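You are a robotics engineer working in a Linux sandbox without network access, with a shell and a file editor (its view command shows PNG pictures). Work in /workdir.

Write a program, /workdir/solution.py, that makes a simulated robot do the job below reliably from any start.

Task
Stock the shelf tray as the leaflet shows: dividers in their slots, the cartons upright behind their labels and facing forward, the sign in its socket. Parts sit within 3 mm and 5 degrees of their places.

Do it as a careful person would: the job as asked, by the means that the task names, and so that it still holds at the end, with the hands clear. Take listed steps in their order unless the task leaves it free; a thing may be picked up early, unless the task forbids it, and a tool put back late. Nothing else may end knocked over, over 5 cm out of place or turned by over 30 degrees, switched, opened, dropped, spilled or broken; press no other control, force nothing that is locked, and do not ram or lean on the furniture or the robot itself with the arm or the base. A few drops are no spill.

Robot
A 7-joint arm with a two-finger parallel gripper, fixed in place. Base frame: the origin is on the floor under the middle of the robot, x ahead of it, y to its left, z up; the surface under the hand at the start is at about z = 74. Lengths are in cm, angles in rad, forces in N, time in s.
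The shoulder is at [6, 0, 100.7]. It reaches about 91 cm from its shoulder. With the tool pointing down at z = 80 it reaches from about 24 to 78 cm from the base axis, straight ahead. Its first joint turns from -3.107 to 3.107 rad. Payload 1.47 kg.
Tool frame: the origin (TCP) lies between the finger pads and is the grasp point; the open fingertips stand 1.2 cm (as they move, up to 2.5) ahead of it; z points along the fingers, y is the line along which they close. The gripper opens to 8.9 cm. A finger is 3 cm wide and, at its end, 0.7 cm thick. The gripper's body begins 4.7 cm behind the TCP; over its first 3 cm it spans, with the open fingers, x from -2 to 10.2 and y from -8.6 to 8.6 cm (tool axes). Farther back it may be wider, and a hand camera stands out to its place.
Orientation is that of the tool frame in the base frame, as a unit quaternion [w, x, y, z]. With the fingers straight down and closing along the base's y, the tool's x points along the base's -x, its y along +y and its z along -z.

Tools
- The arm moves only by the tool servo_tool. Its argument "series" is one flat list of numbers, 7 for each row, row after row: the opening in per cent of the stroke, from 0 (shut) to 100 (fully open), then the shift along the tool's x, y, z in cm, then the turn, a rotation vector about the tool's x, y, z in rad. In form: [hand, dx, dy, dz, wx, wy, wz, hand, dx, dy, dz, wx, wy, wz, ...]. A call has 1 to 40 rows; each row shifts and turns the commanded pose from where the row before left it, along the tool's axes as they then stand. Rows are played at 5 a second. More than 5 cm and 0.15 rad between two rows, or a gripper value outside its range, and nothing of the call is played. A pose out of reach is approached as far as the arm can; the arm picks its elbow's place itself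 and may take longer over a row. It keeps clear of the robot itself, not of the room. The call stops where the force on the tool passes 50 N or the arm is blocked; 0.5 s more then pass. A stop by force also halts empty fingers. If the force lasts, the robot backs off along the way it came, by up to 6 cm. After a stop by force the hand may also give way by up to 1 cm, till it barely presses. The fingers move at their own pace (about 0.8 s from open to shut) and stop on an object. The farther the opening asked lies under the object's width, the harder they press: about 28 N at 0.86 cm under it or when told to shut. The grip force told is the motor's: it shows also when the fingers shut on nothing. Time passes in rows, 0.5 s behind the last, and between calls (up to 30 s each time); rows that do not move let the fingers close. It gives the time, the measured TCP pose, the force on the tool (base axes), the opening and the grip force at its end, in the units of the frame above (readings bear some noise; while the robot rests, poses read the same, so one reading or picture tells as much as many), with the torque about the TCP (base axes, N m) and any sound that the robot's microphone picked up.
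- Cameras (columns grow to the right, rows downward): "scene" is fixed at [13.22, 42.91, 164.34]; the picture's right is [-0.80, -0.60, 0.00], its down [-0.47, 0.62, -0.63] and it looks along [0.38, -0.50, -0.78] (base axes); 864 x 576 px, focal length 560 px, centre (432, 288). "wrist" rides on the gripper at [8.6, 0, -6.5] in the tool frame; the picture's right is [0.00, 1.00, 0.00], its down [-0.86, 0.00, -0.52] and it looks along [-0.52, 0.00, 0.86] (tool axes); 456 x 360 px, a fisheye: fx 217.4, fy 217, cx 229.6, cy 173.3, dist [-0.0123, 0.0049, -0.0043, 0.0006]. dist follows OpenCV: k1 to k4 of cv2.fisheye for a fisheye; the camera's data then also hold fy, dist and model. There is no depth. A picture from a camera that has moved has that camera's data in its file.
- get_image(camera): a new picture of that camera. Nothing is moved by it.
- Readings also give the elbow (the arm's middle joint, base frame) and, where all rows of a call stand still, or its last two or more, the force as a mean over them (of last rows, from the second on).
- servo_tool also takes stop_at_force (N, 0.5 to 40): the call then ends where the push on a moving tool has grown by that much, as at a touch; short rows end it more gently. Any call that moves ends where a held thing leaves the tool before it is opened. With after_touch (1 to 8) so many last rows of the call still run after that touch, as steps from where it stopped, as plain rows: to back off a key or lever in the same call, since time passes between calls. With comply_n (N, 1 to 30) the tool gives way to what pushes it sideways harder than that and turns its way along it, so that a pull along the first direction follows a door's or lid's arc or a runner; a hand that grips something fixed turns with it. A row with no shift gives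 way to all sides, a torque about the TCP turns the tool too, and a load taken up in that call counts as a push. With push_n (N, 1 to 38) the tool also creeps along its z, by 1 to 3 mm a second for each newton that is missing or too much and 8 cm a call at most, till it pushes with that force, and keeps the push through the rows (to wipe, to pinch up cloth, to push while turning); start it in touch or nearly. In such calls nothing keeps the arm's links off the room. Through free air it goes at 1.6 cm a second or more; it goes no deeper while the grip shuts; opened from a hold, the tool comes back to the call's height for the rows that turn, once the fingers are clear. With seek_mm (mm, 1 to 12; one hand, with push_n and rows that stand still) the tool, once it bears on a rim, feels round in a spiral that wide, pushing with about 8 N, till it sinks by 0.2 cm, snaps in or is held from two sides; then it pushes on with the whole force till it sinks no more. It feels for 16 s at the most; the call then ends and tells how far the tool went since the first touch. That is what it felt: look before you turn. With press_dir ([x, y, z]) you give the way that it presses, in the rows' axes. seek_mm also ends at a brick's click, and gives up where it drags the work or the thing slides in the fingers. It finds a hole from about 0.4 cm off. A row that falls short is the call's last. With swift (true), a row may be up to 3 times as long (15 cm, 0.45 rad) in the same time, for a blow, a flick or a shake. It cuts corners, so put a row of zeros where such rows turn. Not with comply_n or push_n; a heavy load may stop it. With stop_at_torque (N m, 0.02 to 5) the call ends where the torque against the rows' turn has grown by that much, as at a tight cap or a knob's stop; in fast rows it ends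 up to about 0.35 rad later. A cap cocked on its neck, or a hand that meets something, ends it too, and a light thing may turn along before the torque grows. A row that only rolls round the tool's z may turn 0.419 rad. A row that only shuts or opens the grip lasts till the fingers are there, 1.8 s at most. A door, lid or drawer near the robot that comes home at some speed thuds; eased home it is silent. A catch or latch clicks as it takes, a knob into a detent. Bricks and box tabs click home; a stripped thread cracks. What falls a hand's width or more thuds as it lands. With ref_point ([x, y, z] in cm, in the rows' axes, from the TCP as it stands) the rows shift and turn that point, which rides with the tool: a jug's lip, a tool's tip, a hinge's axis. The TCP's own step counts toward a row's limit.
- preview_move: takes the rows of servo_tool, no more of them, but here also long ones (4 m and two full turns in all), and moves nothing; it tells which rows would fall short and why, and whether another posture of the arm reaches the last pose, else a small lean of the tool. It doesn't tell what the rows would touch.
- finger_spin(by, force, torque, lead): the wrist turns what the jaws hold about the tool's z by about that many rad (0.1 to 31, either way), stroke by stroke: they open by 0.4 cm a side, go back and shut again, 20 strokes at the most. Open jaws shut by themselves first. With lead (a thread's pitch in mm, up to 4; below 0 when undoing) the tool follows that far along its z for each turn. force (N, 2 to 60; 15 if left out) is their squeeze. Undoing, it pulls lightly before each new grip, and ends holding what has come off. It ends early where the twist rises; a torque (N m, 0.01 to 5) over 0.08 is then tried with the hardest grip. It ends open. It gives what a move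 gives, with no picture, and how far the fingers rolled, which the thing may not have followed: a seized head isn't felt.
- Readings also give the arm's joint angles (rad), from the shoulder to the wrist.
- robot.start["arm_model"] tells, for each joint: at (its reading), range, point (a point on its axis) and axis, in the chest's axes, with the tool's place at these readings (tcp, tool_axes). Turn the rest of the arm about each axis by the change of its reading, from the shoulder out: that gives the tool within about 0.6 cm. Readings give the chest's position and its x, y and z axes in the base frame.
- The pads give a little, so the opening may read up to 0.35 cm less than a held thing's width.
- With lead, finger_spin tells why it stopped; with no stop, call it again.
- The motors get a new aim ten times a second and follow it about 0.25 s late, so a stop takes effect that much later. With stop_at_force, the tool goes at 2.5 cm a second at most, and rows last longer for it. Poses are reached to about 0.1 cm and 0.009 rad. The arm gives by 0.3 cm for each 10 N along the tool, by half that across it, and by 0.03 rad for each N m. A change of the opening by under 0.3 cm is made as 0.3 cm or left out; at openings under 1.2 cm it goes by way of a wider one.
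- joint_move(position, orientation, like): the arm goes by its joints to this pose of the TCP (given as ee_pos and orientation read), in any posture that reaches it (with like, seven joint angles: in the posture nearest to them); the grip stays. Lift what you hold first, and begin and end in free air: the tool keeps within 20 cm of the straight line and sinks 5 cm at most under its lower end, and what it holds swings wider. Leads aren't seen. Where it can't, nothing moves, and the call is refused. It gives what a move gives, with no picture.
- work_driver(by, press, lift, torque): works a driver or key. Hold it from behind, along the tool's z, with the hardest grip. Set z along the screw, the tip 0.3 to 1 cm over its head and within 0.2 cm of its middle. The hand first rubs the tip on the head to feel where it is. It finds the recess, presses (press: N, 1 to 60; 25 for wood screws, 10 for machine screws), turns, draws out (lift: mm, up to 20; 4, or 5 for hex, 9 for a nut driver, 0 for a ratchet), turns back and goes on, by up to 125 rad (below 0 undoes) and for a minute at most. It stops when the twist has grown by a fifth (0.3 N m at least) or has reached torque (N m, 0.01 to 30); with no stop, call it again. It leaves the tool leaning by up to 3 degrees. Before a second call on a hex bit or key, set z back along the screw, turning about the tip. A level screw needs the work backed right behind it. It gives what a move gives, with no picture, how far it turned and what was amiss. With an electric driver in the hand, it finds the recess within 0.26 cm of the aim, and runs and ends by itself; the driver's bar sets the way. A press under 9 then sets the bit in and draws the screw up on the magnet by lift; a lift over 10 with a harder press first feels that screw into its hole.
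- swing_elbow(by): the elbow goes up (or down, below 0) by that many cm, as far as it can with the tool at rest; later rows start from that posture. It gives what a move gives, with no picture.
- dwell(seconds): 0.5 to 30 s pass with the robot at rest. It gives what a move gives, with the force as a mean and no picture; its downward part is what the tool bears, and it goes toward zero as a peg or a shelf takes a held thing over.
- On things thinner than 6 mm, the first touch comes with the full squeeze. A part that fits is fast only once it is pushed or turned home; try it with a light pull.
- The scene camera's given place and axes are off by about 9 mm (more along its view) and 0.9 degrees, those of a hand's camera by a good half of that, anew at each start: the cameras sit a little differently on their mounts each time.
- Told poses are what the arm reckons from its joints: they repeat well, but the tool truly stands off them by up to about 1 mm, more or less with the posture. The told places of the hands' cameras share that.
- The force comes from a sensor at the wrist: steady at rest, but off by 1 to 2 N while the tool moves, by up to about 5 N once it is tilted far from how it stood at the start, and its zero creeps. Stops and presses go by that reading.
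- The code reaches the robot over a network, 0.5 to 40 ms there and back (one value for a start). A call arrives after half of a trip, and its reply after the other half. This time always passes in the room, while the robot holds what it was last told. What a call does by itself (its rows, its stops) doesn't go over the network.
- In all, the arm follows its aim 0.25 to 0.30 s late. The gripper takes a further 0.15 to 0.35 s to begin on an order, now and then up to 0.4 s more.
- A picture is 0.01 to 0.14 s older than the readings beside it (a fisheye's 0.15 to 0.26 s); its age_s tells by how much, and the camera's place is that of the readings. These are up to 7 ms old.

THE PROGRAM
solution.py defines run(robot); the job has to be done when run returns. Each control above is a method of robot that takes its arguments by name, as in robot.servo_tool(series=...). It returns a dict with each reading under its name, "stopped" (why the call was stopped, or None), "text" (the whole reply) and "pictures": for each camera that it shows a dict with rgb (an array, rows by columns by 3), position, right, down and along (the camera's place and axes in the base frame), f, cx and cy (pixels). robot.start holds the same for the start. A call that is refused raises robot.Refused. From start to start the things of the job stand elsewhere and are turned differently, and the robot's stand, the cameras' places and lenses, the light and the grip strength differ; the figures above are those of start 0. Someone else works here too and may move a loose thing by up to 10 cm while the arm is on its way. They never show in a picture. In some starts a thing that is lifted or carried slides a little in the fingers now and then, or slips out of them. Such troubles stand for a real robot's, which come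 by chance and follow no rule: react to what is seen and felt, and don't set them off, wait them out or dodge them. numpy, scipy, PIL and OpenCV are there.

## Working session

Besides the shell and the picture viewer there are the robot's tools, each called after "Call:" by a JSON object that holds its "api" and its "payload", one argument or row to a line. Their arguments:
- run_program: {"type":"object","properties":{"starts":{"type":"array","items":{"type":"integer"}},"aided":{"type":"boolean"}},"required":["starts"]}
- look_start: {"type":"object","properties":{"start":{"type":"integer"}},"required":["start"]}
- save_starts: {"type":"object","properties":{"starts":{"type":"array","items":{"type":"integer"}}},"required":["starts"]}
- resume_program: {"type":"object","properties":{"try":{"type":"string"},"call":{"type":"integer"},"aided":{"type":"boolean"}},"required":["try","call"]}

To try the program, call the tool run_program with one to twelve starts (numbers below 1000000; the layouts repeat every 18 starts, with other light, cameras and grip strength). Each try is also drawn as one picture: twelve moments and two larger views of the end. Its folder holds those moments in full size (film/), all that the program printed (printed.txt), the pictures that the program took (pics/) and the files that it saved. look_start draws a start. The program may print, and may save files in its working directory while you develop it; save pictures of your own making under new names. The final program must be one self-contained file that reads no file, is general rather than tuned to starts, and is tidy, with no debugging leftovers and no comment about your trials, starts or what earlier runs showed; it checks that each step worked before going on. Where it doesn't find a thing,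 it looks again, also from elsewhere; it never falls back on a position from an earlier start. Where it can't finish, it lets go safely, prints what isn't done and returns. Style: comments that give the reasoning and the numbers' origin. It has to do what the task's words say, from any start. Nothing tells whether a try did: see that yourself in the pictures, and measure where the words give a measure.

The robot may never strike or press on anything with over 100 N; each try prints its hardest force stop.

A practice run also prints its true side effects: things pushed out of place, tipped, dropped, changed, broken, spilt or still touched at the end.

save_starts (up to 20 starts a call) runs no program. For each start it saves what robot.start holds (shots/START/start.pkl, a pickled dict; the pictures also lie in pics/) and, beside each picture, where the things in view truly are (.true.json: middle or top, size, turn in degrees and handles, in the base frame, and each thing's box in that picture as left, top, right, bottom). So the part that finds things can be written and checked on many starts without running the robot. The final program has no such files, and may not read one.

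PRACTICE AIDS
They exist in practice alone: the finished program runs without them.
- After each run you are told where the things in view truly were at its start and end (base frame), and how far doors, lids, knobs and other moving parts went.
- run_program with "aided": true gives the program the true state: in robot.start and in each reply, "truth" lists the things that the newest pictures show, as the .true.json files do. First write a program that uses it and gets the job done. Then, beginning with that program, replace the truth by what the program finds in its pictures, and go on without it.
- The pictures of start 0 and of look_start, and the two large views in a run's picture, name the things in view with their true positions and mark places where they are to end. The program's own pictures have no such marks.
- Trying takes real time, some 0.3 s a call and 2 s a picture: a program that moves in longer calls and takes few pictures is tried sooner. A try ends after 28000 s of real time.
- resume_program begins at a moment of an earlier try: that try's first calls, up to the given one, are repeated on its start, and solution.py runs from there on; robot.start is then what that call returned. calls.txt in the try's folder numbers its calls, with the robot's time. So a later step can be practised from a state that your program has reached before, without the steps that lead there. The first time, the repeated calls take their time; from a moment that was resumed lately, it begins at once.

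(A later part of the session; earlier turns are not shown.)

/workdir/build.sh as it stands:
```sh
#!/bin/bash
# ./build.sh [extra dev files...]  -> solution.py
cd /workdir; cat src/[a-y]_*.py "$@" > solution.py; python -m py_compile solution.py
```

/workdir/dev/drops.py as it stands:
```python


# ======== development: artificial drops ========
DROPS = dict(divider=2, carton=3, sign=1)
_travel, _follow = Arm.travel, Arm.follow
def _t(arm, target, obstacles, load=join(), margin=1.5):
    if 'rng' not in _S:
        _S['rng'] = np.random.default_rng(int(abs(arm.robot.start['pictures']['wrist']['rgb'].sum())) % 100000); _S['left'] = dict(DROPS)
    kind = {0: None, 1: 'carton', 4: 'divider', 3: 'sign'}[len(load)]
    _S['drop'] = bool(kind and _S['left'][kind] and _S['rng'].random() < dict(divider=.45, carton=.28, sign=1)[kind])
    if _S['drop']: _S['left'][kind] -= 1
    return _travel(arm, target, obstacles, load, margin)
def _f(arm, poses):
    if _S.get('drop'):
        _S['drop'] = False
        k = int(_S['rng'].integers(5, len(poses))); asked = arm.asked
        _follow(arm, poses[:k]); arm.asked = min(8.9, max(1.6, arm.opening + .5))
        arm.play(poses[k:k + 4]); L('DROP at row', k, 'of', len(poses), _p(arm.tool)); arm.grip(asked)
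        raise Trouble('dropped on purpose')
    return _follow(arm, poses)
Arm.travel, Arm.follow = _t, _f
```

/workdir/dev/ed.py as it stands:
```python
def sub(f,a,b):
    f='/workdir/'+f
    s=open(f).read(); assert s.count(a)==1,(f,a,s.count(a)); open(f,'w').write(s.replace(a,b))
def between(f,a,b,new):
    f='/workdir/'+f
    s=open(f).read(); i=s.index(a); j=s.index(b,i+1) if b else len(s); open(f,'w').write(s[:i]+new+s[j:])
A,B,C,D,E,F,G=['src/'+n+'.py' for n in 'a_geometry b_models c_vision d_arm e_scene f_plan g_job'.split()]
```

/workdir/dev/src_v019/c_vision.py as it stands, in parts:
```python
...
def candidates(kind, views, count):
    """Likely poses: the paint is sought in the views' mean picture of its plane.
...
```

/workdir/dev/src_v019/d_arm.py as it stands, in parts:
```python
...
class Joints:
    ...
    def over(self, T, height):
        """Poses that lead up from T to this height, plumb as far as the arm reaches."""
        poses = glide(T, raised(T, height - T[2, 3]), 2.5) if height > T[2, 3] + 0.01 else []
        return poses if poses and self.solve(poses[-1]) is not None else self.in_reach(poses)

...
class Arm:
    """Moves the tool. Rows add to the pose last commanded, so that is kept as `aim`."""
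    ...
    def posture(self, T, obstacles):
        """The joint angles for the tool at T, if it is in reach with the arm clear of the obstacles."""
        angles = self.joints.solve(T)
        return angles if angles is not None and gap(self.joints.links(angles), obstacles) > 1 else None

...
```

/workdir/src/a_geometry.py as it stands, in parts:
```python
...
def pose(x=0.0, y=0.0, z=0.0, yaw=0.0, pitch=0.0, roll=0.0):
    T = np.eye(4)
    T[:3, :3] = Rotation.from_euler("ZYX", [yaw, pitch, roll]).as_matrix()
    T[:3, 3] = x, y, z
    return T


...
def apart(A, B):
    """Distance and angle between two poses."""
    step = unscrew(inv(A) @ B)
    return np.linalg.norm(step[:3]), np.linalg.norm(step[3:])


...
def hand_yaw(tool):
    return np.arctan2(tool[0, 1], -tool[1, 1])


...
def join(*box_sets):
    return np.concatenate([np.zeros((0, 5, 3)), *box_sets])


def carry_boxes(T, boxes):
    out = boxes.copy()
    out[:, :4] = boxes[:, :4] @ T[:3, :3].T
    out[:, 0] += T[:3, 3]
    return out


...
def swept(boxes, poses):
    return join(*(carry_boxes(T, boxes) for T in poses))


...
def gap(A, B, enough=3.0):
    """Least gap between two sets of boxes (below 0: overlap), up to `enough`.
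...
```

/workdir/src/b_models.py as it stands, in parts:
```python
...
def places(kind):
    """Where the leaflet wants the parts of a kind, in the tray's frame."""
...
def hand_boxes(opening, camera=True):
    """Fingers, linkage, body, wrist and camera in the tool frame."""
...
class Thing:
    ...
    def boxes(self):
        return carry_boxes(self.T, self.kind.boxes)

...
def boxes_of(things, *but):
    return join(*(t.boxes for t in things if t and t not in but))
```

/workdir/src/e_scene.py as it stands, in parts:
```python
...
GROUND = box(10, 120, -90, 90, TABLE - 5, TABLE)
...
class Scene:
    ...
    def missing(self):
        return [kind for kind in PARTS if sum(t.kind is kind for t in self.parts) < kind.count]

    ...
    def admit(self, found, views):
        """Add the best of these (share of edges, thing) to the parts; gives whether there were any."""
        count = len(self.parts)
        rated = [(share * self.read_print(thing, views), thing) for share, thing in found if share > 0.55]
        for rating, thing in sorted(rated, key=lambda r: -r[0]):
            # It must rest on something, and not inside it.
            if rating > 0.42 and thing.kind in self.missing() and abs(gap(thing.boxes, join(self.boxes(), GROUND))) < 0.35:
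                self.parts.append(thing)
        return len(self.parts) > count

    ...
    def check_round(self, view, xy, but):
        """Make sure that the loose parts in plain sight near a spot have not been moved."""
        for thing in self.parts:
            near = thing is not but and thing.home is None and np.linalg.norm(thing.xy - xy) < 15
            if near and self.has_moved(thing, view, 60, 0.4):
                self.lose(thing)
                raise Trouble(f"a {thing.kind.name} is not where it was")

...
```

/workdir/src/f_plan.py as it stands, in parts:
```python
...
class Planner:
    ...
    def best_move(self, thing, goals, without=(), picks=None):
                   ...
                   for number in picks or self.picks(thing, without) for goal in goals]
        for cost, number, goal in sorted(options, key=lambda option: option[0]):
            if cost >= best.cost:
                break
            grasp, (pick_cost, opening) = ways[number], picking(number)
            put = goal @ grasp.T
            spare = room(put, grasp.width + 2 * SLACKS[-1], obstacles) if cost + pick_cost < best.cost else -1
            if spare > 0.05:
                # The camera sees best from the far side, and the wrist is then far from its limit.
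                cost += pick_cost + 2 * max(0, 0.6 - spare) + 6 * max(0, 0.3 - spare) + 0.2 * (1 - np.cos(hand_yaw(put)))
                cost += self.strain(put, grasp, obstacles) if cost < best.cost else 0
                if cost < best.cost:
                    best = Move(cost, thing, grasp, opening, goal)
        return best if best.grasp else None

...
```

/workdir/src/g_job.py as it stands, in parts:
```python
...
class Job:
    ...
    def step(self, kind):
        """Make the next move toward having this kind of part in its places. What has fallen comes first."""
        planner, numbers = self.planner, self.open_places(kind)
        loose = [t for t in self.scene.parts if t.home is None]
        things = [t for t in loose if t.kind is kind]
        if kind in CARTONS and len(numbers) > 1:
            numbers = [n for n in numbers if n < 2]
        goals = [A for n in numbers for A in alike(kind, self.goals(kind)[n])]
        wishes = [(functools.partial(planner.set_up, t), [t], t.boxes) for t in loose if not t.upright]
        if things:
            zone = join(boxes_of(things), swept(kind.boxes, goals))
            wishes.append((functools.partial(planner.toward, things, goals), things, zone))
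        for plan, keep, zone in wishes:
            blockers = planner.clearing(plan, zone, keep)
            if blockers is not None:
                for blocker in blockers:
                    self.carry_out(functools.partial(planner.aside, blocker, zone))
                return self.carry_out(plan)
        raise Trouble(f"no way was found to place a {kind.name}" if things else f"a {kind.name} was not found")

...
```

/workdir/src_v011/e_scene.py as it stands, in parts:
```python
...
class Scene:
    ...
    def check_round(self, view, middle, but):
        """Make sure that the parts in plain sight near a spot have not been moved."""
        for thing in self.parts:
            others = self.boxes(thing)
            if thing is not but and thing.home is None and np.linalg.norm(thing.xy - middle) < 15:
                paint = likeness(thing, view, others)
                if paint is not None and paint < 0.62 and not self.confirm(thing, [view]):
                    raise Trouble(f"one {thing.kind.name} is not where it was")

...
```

```bash
cd /workdir; cat src/c_vision.py
```

```text
# ------------------------------------------------------------------ vision

def sample(image, uv, how=cv2.INTER_LINEAR):
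    flat = uv.reshape(-1, 2).astype(np.float32)
    rows = -(-len(flat) // 1024)  # cv2.remap takes no very long rows
    grid = np.resize(flat, (max(rows, 1), 1024, 2))
    values = cv2.remap(image, grid[..., 0], grid[..., 1], how)
    return values.reshape(-1, *image.shape[2:])[:len(flat)].reshape(uv.shape[:-1] + image.shape[2:])


def level_grid(x0, x1, y0, y1, z, step):
    x, y = np.meshgrid(np.arange(x0, x1, step), np.arange(y0, y1, step), indexing="ij")
    return np.dstack([x, y, np.full_like(x, z)])


class View:
    """A picture of the hand's fisheye camera, with the pose it was taken from."""

    def __init__(self, picture, tool, opening, mount):
        self.picture, self.tool = picture, tool
        self.told = np.eye(4)
        axes = np.array([picture[k] for k in ("right", "down", "along")]).T
        self.told[:3, :3] = Rotation.from_matrix(axes).as_matrix()
        # The picture's own place is told up to 2 mm off the tool's, by which the arm is steered.
        self.told[:3, 3] = apply(tool, CAMERA)
        self.remount(mount)
        self.hand = carry_boxes(tool, hand_boxes(opening, camera=False)[:-1])
        rgb = picture["rgb"].astype(np.float32)
        rows, columns = np.indices(rgb.shape[:2])
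        # The image circle ends near 1.07 focal lengths; the rim is dark and soft.
        usable = np.hypot(columns - picture["cx"], rows - picture["cy"]) < 1.02 * picture["f"]
        self.usable = np.pad(usable[5:-5, 5:-5], 5).astype(np.float32)
        # The table fills most of the work area, so the median there is its colour.
        spots = level_grid(28, 80, -60, 60, TABLE, 1.5).reshape(-1, 3)
        seen = sample(rgb, self.project(spots[self.sees(spots)]))
        self.ratio = rgb / np.median(seen if len(seen) > 50 else rgb[usable], axis=0)
        self.shades, self.grains = shades(self.ratio), {}

    def remount(self, mount):
        """`mount`: how the camera truly sits, as a screw from its told pose."""
        camera = self.told @ screw(mount)
        self.eye, self.axes = camera[:3, 3], camera[:3, :3]

    def project(self, points):
        p, local = self.picture, (points - self.eye) @ self.axes
        off = np.hypot(local[..., 0], local[..., 1]) + 1e-9
        angle = np.arctan2(off, local[..., 2])
        bent = angle * np.polyval([*p["dist"][::-1], 1], np.minimum(angle, 1.3) ** 2)
        return local[..., :2] * (bent / off)[..., None] * (p["f"], p["fy"]) + (p["cx"], p["cy"])

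    def sees(self, points, others=join()):
        ok = sample(self.usable, self.project(points)) > 0.99
        ok[ok] = ~screened(points[ok], self.eye, join(self.hand, others), 0.15)
        return ok

    def edges_of(self, kind, T, others):
        """The model's edge points in sight: indices, pixels, directions across."""
        points = apply(T, kind.points)
        index = np.flatnonzero(self.sees(points, others))
        index = index[~screened(points[index], self.eye, carry_boxes(T, kind.boxes), -0.06)]
        uv = self.project(points[index])
        way = self.project(points[index] + 0.01 * kind.ways[index] @ T[:3, :3].T) - uv
        way /= np.linalg.norm(way, axis=1, keepdims=True) + 1e-12
        return index, uv, way[:, ::-1] * (-1, 1)

    def grain(self, blur):
        """On the picture's edges, faint and strong alike, a unit vector at twice their normal's angle."""
        if blur not in self.grains:
            smooth = cv2.GaussianBlur(self.ratio, (0, 0), 1.0)
            gx, gy = (cv2.Sobel(smooth, -1, *d, scale=1 / 8) for d in ((1, 0), (0, 1)))
            xx, xy, yy = (gx * gx).sum(2), (gx * gy).sum(2), (gy * gy).sum(2)
            weight = self.usable / (cv2.dilate(xx + yy, np.ones((5, 5))) + 0.03 ** 2)
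            self.grains[blur] = cv2.GaussianBlur(np.dstack([(xx - yy) * weight, 2 * xy * weight]), (0, 0), blur)
        return self.grains[blur]

    def support(self, points, ways, blur):
        """1 where an edge of the picture runs through the point that way, -1 where one crosses it."""
        uv = self.project(points)
        way, grain = self.project(points + 0.01 * ways) - uv, sample(self.grain(blur), uv)
        x, y = way[..., 0], way[..., 1]
        return (grain[..., 0] * (y * y - x * x) - grain[..., 1] * 2 * x * y) / (x * x + y * y + 1e-12)

    def contrast(self, uv, across, reach):
        """Colour change per pixel on lines across edges, in quarter pixel steps."""
        steps = np.arange(-reach - 2, reach + 2.1, 0.25)
        along = across[:, ::-1] * (1, -1)
        lines = uv[:, None] + across[:, None] * steps[:, None]
        colour = sum(sample(self.ratio, lines + k * along[:, None], cv2.INTER_CUBIC)
                     for k in (-1.5, -0.5, 0.5, 1.5))
        return steps, np.linalg.norm(gaussian_filter1d(colour, 2.5, axis=1, order=1), axis=2)

    def snap(self, uv, across, reach):
        """How far across each point a clear edge lies; nan where there is none."""
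        if len(uv) == 0:
            return np.zeros(0)
        steps, change = self.contrast(uv, across, reach)
        left, middle, right = change[:, :-2], change[:, 1:-1], change[:, 2:]
        steps = steps[1:-1]
        # Grain changes the colour by some 0.02 per pixel.
        peaks = middle * ((middle >= left) & (middle > right) & (middle > 0.04) & (abs(steps) <= reach))
        best = (peaks * np.exp(-(steps / reach) ** 2)).argmax(1)
        a, b, c, peak = (v[np.arange(len(uv)), best] for v in (left, middle, right, peaks))
        shift = steps[best] + 0.125 * (a - c) / np.minimum(a - 2 * b + c, -1e-9)
        return np.where(peak > 0, shift, np.nan)


def gather_edges(view, kind, T, others, reach):
    """Pairs of model points and the picture's edges next to them."""
    index, uv, across = view.edges_of(kind, T, others)
    shift = view.snap(uv, across, reach)
    ok = ~np.isnan(shift)
    return kind.points[index[ok]], (uv + across * shift[:, None])[ok], across[ok], len(index)


def edge_misfit(T, views, found):
    return np.concatenate([((view.project(apply(T, points)) - uv) * across).sum(1)
                           for view, (points, uv, across, _) in zip(views, found)])


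def refine(misfit, x, doubt, width):
    """Least squares that discounts misfits over `width` pixels and expects x within its `doubt`."""
    def residuals(x):
        off = misfit(x)
        return np.r_[np.sign(off) * width * np.sqrt(np.log1p((off / width) ** 2)), x / doubt]

    return least_squares(residuals, x, x_scale=np.minimum(doubt, 1), max_nfev=10).x


def borne_out(misfits, found):
    """The share of the edge points in sight that have an edge of the picture within 0.8 pixels."""
    return (abs(misfits) < 0.8).sum() / max(sum(in_sight for *_, in_sight in found), 20)


def fit_edges(kind, place, free, views, others, reaches=(4, 2.5, 1.5)):
    """Fit the pose `place(x)` to the pictures; x are `free` numbers, each expected within about 1.

    Gives the pose and the share of the model's edges that the pictures bear out.
    """
    x = np.zeros(free)
    for reach in reaches:
        found = [gather_edges(v, kind, place(x), others, reach) for v in views]
        x = refine(lambda x, found=found: edge_misfit(place(x), views, found), x, np.ones(free), reach / 3)
    return place(x), borne_out(edge_misfit(place(x), views, found), found)


def on_table(thing):
    """Poses near the thing's own that keep it resting: shift and turn (by 10 cm of arc)."""
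    spot = pose(*thing.xy, yaw=heading(thing.T))
    rest = inv(spot) @ thing.T
    return lambda x: spot @ screw([x[0], x[1], 0, 0, 0, x[2] / 10]) @ rest


def anyhow(kind, T):
    """Poses near T, shifted and turned in any way about the thing's middle."""
    middle, back = T @ kind.middle, inv(kind.middle)
    return lambda x: middle @ screw(x * (1, 1, 1, 0.15, 0.15, 0.15)) @ back


def edge_score(kind, poses, views, others, blur):
    """For each of many poses that lie close together: how well its edges meet those in the pictures."""
    turns, score = poses[:, :3, :3].transpose(0, 2, 1), np.zeros(len(poses))
    for view in views:
        index = view.edges_of(kind, poses[len(poses) // 2], others)[0]
        points = kind.points[index] @ turns + poses[:, None, :3, 3]
        score += (view.support(points, kind.ways[index] @ turns, blur) - 0.15).sum(1)  # 0.15 is chance
    return score


def similarity(product, seen, wanted):
    """A correlation that also marks down a pattern much fainter than the wanted one."""
    return product / np.sqrt((np.maximum(seen, 0) + 0.1 * wanted) * wanted / 1.1)


def candidates(kind, views, count):
    """Likely poses: the paint is sought in the views' mean picture of its plane.

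    What lies in that plane comes out sharp there, all else is smeared.
    """
    paint = kind.paint
    step = 0.3 if paint.radius < 10 else 0.5
    grid = level_grid(15, 100, -75, 75, TABLE + paint.height, step)
    points = grid.reshape(-1, 3)
    total, weights = np.zeros((len(points), 3)), np.zeros(len(points))
    for view in views:
        way = view.eye - points
        steep = way[:, 2] / np.linalg.norm(way, axis=1)
        ok = steep > 0.55
        ok[ok] = view.sees(points[ok])
        total[ok] += sample(view.shades, view.project(points[ok])) * steep[ok, None] ** 4
        weights[ok] += steep[ok] ** 4
    seen = (total / (weights[:, None] + 1e-9)).reshape(grid.shape).astype(np.float32)
    unseen = (weights == 0).reshape(grid.shape[:2]).astype(np.float32)
    energy = (seen ** 2).sum(2)
    n = int(paint.radius / step) + 1
    x, y = np.meshgrid(*[np.arange(-n, n + 1) * step] * 2, indexing="ij")
    best, best_yaw = np.zeros(energy.shape), np.zeros(energy.shape)
    for yaw in np.arange(-paint.turn / 2, paint.turn / 2, 2 * step / paint.radius):
        c, s = np.cos(yaw), np.sin(yaw)
        colour, weight = paint.template(c * x + s * y, c * y - s * x)
        weight /= weight.sum()
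        wanted = shades(colour)
        wanted[..., 0] -= (weight * wanted[..., 0]).sum()
        product = sum(cv2.filter2D(seen[..., k], -1, weight * wanted[..., k]) for k in range(3))
        spread = cv2.filter2D(energy, -1, weight) - cv2.filter2D(seen[..., 0], -1, weight) ** 2
        score = similarity(product, spread, (weight * (wanted ** 2).sum(2)).sum())
        best_yaw[score > best] = yaw
        best = np.maximum(best, score)
    best[cv2.dilate(unseen, np.ones((9, 9))) > 0] = 0
    i, j = np.nonzero((best == maximum_filter(best, int(3 / step))) & (best > 0.3))
    order = np.argsort(-best[i, j])[:count]
    return [Thing(kind, pose(*grid[a, b, :2], TABLE, best_yaw[a, b])) for a, b in zip(i[order], j[order])]


def views_of(points, views, count):
    """The nearest views that have these points in sight."""
    views = [v for v in views if v.sees(points).mean() > 0.4]
    return sorted(views, key=lambda v: np.linalg.norm(v.eye - points.mean(0)))[:count]


def near_views(thing, views, count=4):
    return views_of(apply(thing.T, thing.kind.points), views, count)


def settle(thing, views, others, count=4):
    """Refit a resting thing; gives the share of its edges that are borne out.

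    That is over 0.55 where the thing is, and under 0.45 where it is not.
    """
    views = near_views(thing, views, count)
    if not views:
        return 0.0
    place = on_table(thing)
    T, share = fit_edges(thing.kind, place, 3, views, others)
    if share < 0.7 or max(thing.kind.size[:2]) > 8:  # a long thing matches well even if off along itself
        spans = [np.arange(-7, 8) if size > 8 or not thing.upright else np.arange(-3, 4)
                 for size in thing.kind.size[:2]] + [np.arange(-3, 4)]
        starts = 0.3 * np.array(list(itertools.product(*spans)))
        start = starts[edge_score(thing.kind, np.array([place(x) for x in starts]), views, others, 1.5).argmax()]
        wide = fit_edges(thing.kind, lambda x: place(start + x), 3, views, others)
        T, share = wide if wide[1] > share + 0.02 else (T, share)
    thing.T = T
    return share


def calibrate(tray, views, others, mount):
    """Fit the camera's seat on the hand together with the tray's pose.

    The tray stands still while the hand turns, which shows the seat's error. Views from
    two heights tell a shift from a tilt, and the known table height fixes the rest.
    """
    place, x = on_table(tray), np.r_[0, 0, 0, mount]
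    doubt = np.array([30, 30, 30, 0.5, 0.5, 0.8, 0.01, 0.01, 0.01])  # told errors: 5 mm, 0.5 degrees
    for reach in (10, 10, 7, 5, 3, 2, 1.5):
        found = [gather_edges(v, TRAY, place(x), others, reach) for v in views]

        def misfit(x):
            for view in views:
                view.remount(x[3:])
            return edge_misfit(place(x), views, found)

        # A wide search pairs many points wrongly, so it is given less say.
        x = refine(misfit, x, doubt / reach ** 1.5, reach / 3)
        off = misfit(x)
    tray.T = place(x)
    return x[3:], borne_out(off, found)


def find_leaflet(tray, views):
    """Seek the board behind the tray by its white margin on the darker table."""
    rim = [(y, 0, 0, 1) for y in range(-18, 19, 4)]
    rim += [(21 * s, z, -s, 0) for s in (-1, 1) for z in range(2, 20, 4)]
    trials = np.array([tray.T @ pose(x, y, 0, yaw * DEG) for x in np.arange(12, 34, 1.0)
                       for y in np.arange(-18, 19, 1.5) for yaw in range(-36, 37, 3)])
    score = np.zeros(len(trials))
    for view in views:
        sides = []
        for inward in (0.9, -1.5):
            points = apply(BOARD, [(0, y + inward * dy, z + inward * dz) for y, z, dy, dz in rim])
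            uv = view.project(points @ trials[:, :3, :3].transpose(0, 2, 1) + trials[:, None, :3, 3])
            clear = (sample(view.usable, uv) > 0.99) & (uv[..., 1] < view.picture["cy"] + 25)  # over the fingers
            sides.append(np.where(clear, sample(view.shades[..., 0].copy(), uv), np.nan))
        score += np.nansum(np.tanh((sides[0] - sides[1]) / 0.3), axis=1)
    leaflet = Thing(LEAFLET, trials[score.argmax()])
    leaflet.T, share = fit_edges(LEAFLET, on_table(leaflet), 3, views, join(), (9, 6, 4, 2))
    return leaflet, share


def orient(carton, views, others):
    """Of the eight ways in which a carton can fill its outline, the one that its print bears out.

    Gives that pose, how well the print then agrees (1 at best), and its lead over the next way.
    """
    kind, trials = carton.kind, []
    for yaw, roll in itertools.product(np.arange(4) * np.pi / 2, (0, np.pi)):
        T = carton.T @ kind.middle @ pose(yaw=yaw, roll=roll) @ inv(kind.middle)
        points, outward, sums = apply(T, kind.skin), kind.outward @ T[:3, :3].T, np.full(3, 1e-6)
        for view in views:
            way = view.eye - points
            frontal = (way * outward).sum(1) / np.linalg.norm(way, axis=1)
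            ok = frontal > 0.2
            ok[ok] = view.sees(points[ok], others)
            seen, wanted = tints(sample(view.ratio, view.project(points[ok]))), kind.tints[ok]
            sums += [frontal[ok] @ (a * b).sum(1) for a, b in ((seen, wanted), (seen, seen), (wanted, wanted))]
        # Glare pales the print, so a third of its full hue already speaks for it.
        trials.append((sums[0] - sums[2] / 3, similarity(*sums), T))
    (best, agreement, T), (second, _, _) = sorted(trials, key=lambda trial: -trial[0])[:2]
    return T, agreement, best - second


def stray_lines(views, things, xy):
    """Straight edges round a spot that no known thing explains, as pairs of points; the surest first.

    A line in one picture leaves the heights of its two ends open. The other pictures decide them.
    """
    known, lines = boxes_of(things), []
    grid = level_grid(xy[0] - 20, xy[0] + 20, xy[1] - 20, xy[1] + 20, TABLE + 5, 0.12).astype(np.float32)
    along = np.linspace(0.05, 0.95, 12)[:, None]
    heights = TABLE + np.mgrid[0.3:18:0.3, 0.3:18:0.3].reshape(2, -1, 1)
    views = [v for v in views if v.sees(grid[::40, ::40].reshape(-1, 3)).mean() > 0.2]
    views = sorted(views, key=lambda v: np.linalg.norm(v.eye[:2] - xy))[:10]
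    for view in views[:4]:
        flat = sample(view.ratio.min(2), view.project(grid))  # free of the fisheye's bend
        segments = cv2.createLineSegmentDetector().detect((130 * flat).clip(0, 255).astype(np.uint8))[0]
        explained = np.zeros_like(view.usable)
        for thing in things:
            for u, v in view.edges_of(thing.kind, thing.T, boxes_of(things, thing))[1].round().astype(int):
                cv2.circle(explained, (int(u), int(v)), 3, 1, -1)
        for ends in [] if segments is None else sample(grid, segments.reshape(-1, 2, 2)):
            points = ends[0] + along * (ends[1] - ends[0])
            if np.linalg.norm(ends[1] - ends[0]) < 3.5 or not view.sees(points).all():
                continue
            if sample(explained, view.project(points)).mean() > 0.8:
                continue
            a, b = view.eye + (ends - view.eye)[:, None] * (heights - view.eye[2]) / (TABLE + 5 - view.eye[2])
            length = np.linalg.norm(b - a, axis=1)
            points, ways = a[:, None] + along * (b - a)[:, None], (b - a)[:, None]
            score = sum(v.support(points, ways, 0.8).mean(1).clip(0) ** 2 for v in views if v is not view)
            score = score * (length < 17)  # no part has a longer edge
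            k = score.argmax()
            if inside(points[k], known, 0.4).mean() < 0.5 and points[k, :, 2].max() > TABLE + 0.7:
                lines.append((score[k] * min(length[k], 9), a[k], b[k]))
    return [line[1:] for line in sorted(lines, key=lambda line: -line[0])]


def hang(kind, line, views, others):
    """The two best poses that have one of the thing's long edges on this line."""
    frame, trials = line_frame(*line), []
    for spine, roll in itertools.product(kind.spines, range(0, 360, 8)):
        spare = np.linalg.norm(spine[1] - spine[0]) - np.linalg.norm(line[1] - line[0])
        rolled = pose(roll=roll * DEG) @ inv(line_frame(*spine))
        poses = np.array([frame @ pose(x) @ rolled for x in np.arange(-abs(spare) / 2 - 0.5, abs(spare) / 2 + 0.6, 0.3)])
        if spare > -1 and max(lowest(carry_boxes(T, kind.boxes)) for T in poses[[0, -1]]) > TABLE - 1:
            score = edge_score(kind, poses, views, others, 0.8)
            trials.append((score.max(), poses[score.argmax()]))
    return [T for _, T in sorted(trials, key=lambda trial: -trial[0])[:2]]
```

```bash
cd /workdir; cat src/[a-y]_*.py | awk 'length>118 {print FILENAME": "length": "$0}'; python - <<'E'
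import ast,re,glob
src=''.join(open(f).read() for f in sorted(glob.glob('/workdir/src/[a-y]_*.py')))
t=ast.parse(src)
names=set()
for n in ast.walk(t):
    if isinstance(n,(ast.FunctionDef,ast.ClassDef)): names.add(n.name)
    if isinstance(n,ast.Name) and isinstance(n.ctx,ast.Store): names.add(n.id)
    if isinstance(n,ast.Attribute) and isinstance(n.ctx,ast.Store): names.add(n.attr)
    if isinstance(n,ast.arg): names.add(n.arg)
    if isinstance(n,(ast.Import,ast.ImportFrom)):
        for a in n.names: names.add(a.asname or a.name)
print([n for n in names if len(re.findall(r'\b'+n+r'\b',src))<2])
# unused locals/args per function
for f in ast.walk(t):
    if isinstance(f,ast.FunctionDef):
        st={n.id for n in ast.walk(f) if isinstance(n,ast.Name) and isinstance(n.ctx,ast.Store)}|{a.arg for a in f.args.args}
        ld={n.id for n in ast.walk(f) if isinstance(n,ast.Name) and isinstance(n.ctx,ast.Load)}
        if st-ld-{'_','self'}: print(f.name,st-ld-{'_','self'})
E
```

```text
-: 121:         faces += [(pose(z=z), [(x, y, 0) for x in across for y in across], (0, 0, s)) for z, s in ((0, -1), (height, 1))]
-: 121:         poses = np.array([frame @ pose(x) @ rolled for x in np.arange(-abs(spare) / 2 - 0.5, abs(spare) / 2 + 0.6, 0.3)])
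-: 124:                 up, down = ([T, *self.joints.over(T, max(self.aim[2, 3], target[2, 3]) + lift)] for T in (self.aim, target))
-: 122:             if gap(carry_boxes(T, hand_boxes(Arm.STROKE)), obstacles) >= 3 and self.arm.posture(T, obstacles) is not None:
-: 123:             if rating > 0.42 and thing.kind in self.missing() and abs(gap(thing.boxes, join(self.boxes(), GROUND))) < 0.35:
-: 120:             for thing in [Thing(kind, self.tray.T @ P) for P in places(kind)] + candidates(kind, views, kind.count + 3):
-: 119:         if gap(swept(thing.boxes, [pose(z=h) for h in (2, 5, 9)]), boxes_of(self.scene.parts, thing, *without)) < -0.5:
-: 121:                 cost += pick_cost + 2 * max(0, 0.6 - spare) + 6 * max(0, 0.3 - spare) + 0.2 * (1 - np.cos(hand_yaw(put)))
['run']
```

```bash
cd /workdir/dev; python - <<'E'
from ed import *
sub(B,"""        faces += [(pose(z=z), [(x, y, 0) for x in across for y in across], (0, 0, s)) for z, s in ((0, -1), (height, 1))]
""","""        square = [(x, y, 0) for x in across for y in across]
        faces += [(pose(), square, (0, 0, -1)), (pose(z=height), square, (0, 0, 1))]
""")
sub(C,"""        poses = np.array([frame @ pose(x) @ rolled for x in np.arange(-abs(spare) / 2 - 0.5, abs(spare) / 2 + 0.6, 0.3)])
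""","""        play = abs(spare) / 2 + 0.5
        poses = np.array([frame @ pose(x) @ rolled for x in np.arange(-play, play + 0.1, 0.3)])
""")
sub(D,"""                up, down = ([T, *self.joints.over(T, max(self.aim[2, 3], target[2, 3]) + lift)] for T in (self.aim, target))
""","""                height = max(self.aim[2, 3], target[2, 3]) + lift
                up, down = ([T, *self.joints.over(T, height)] for T in (self.aim, target))
""")
sub(E,"""            if gap(carry_boxes(T, hand_boxes(Arm.STROKE)), obstacles) >= 3 and self.arm.posture(T, obstacles) is not None:
""","""            roomy = gap(carry_boxes(T, hand_boxes(Arm.STROKE)), obstacles) >= 3
            if roomy and self.arm.posture(T, obstacles) is not None:
""")
sub(E,"""            # It must rest on something, and not inside it.
            if rating > 0.42 and thing.kind in self.missing() and abs(gap(thing.boxes, join(self.boxes(), GROUND))) < 0.35:
""","""            rests = abs(gap(thing.boxes, join(self.boxes(), GROUND))) < 0.35  # on something, and not inside it
            if rating > 0.42 and rests and thing.kind in self.missing():
""")
sub(E,"""            for thing in [Thing(kind, self.tray.T @ P) for P in places(kind)] + candidates(kind, views, kind.count + 3):
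""","""            placed = [Thing(kind, self.tray.T @ P) for P in places(kind)]
            for thing in placed + candidates(kind, views, kind.count + 3):
""")
sub(F,"""        if gap(swept(thing.boxes, [pose(z=h) for h in (2, 5, 9)]), boxes_of(self.scene.parts, thing, *without)) < -0.5:
""","""        lifted = swept(thing.boxes, [pose(z=h) for h in (2, 5, 9)])
        if gap(lifted, boxes_of(self.scene.parts, thing, *without)) < -0.5:
""")
sub(F,"""                # The camera sees best from the far side, and the wrist is then far from its limit.
                cost += pick_cost + 2 * max(0, 0.6 - spare) + 6 * max(0, 0.3 - spare) + 0.2 * (1 - np.cos(hand_yaw(put)))
""","""                cost += pick_cost + 2 * max(0, 0.6 - spare) + 6 * max(0, 0.3 - spare)
                # The camera sees best from the far side, and the wrist is then far from its limit.
                cost += 0.2 * (1 - np.cos(hand_yaw(put)))
                cost += 0.02 * apart(thing.T, goal)[1]  # other things being equal, nothing is turned needlessly
""")
sub(E,'''f"a {thing.kind.name} is not where it was"''','''f"one {thing.kind.name} is not where it was"''')
sub(G,'''f"no way was found to place a {kind.name}" if things else f"a {kind.name} was not found"''','''f"no way was found to place the {kind.name}" if things else f"one {kind.name} was not found"''')
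E
cd ..; ./build.sh dev/debug.py dev/drops.py; awk 'length>118' <(cat src/[a-y]_*.py); rm -rf dev/src_v024; cp -r src dev/src_v024
```

```text
(no output)
```

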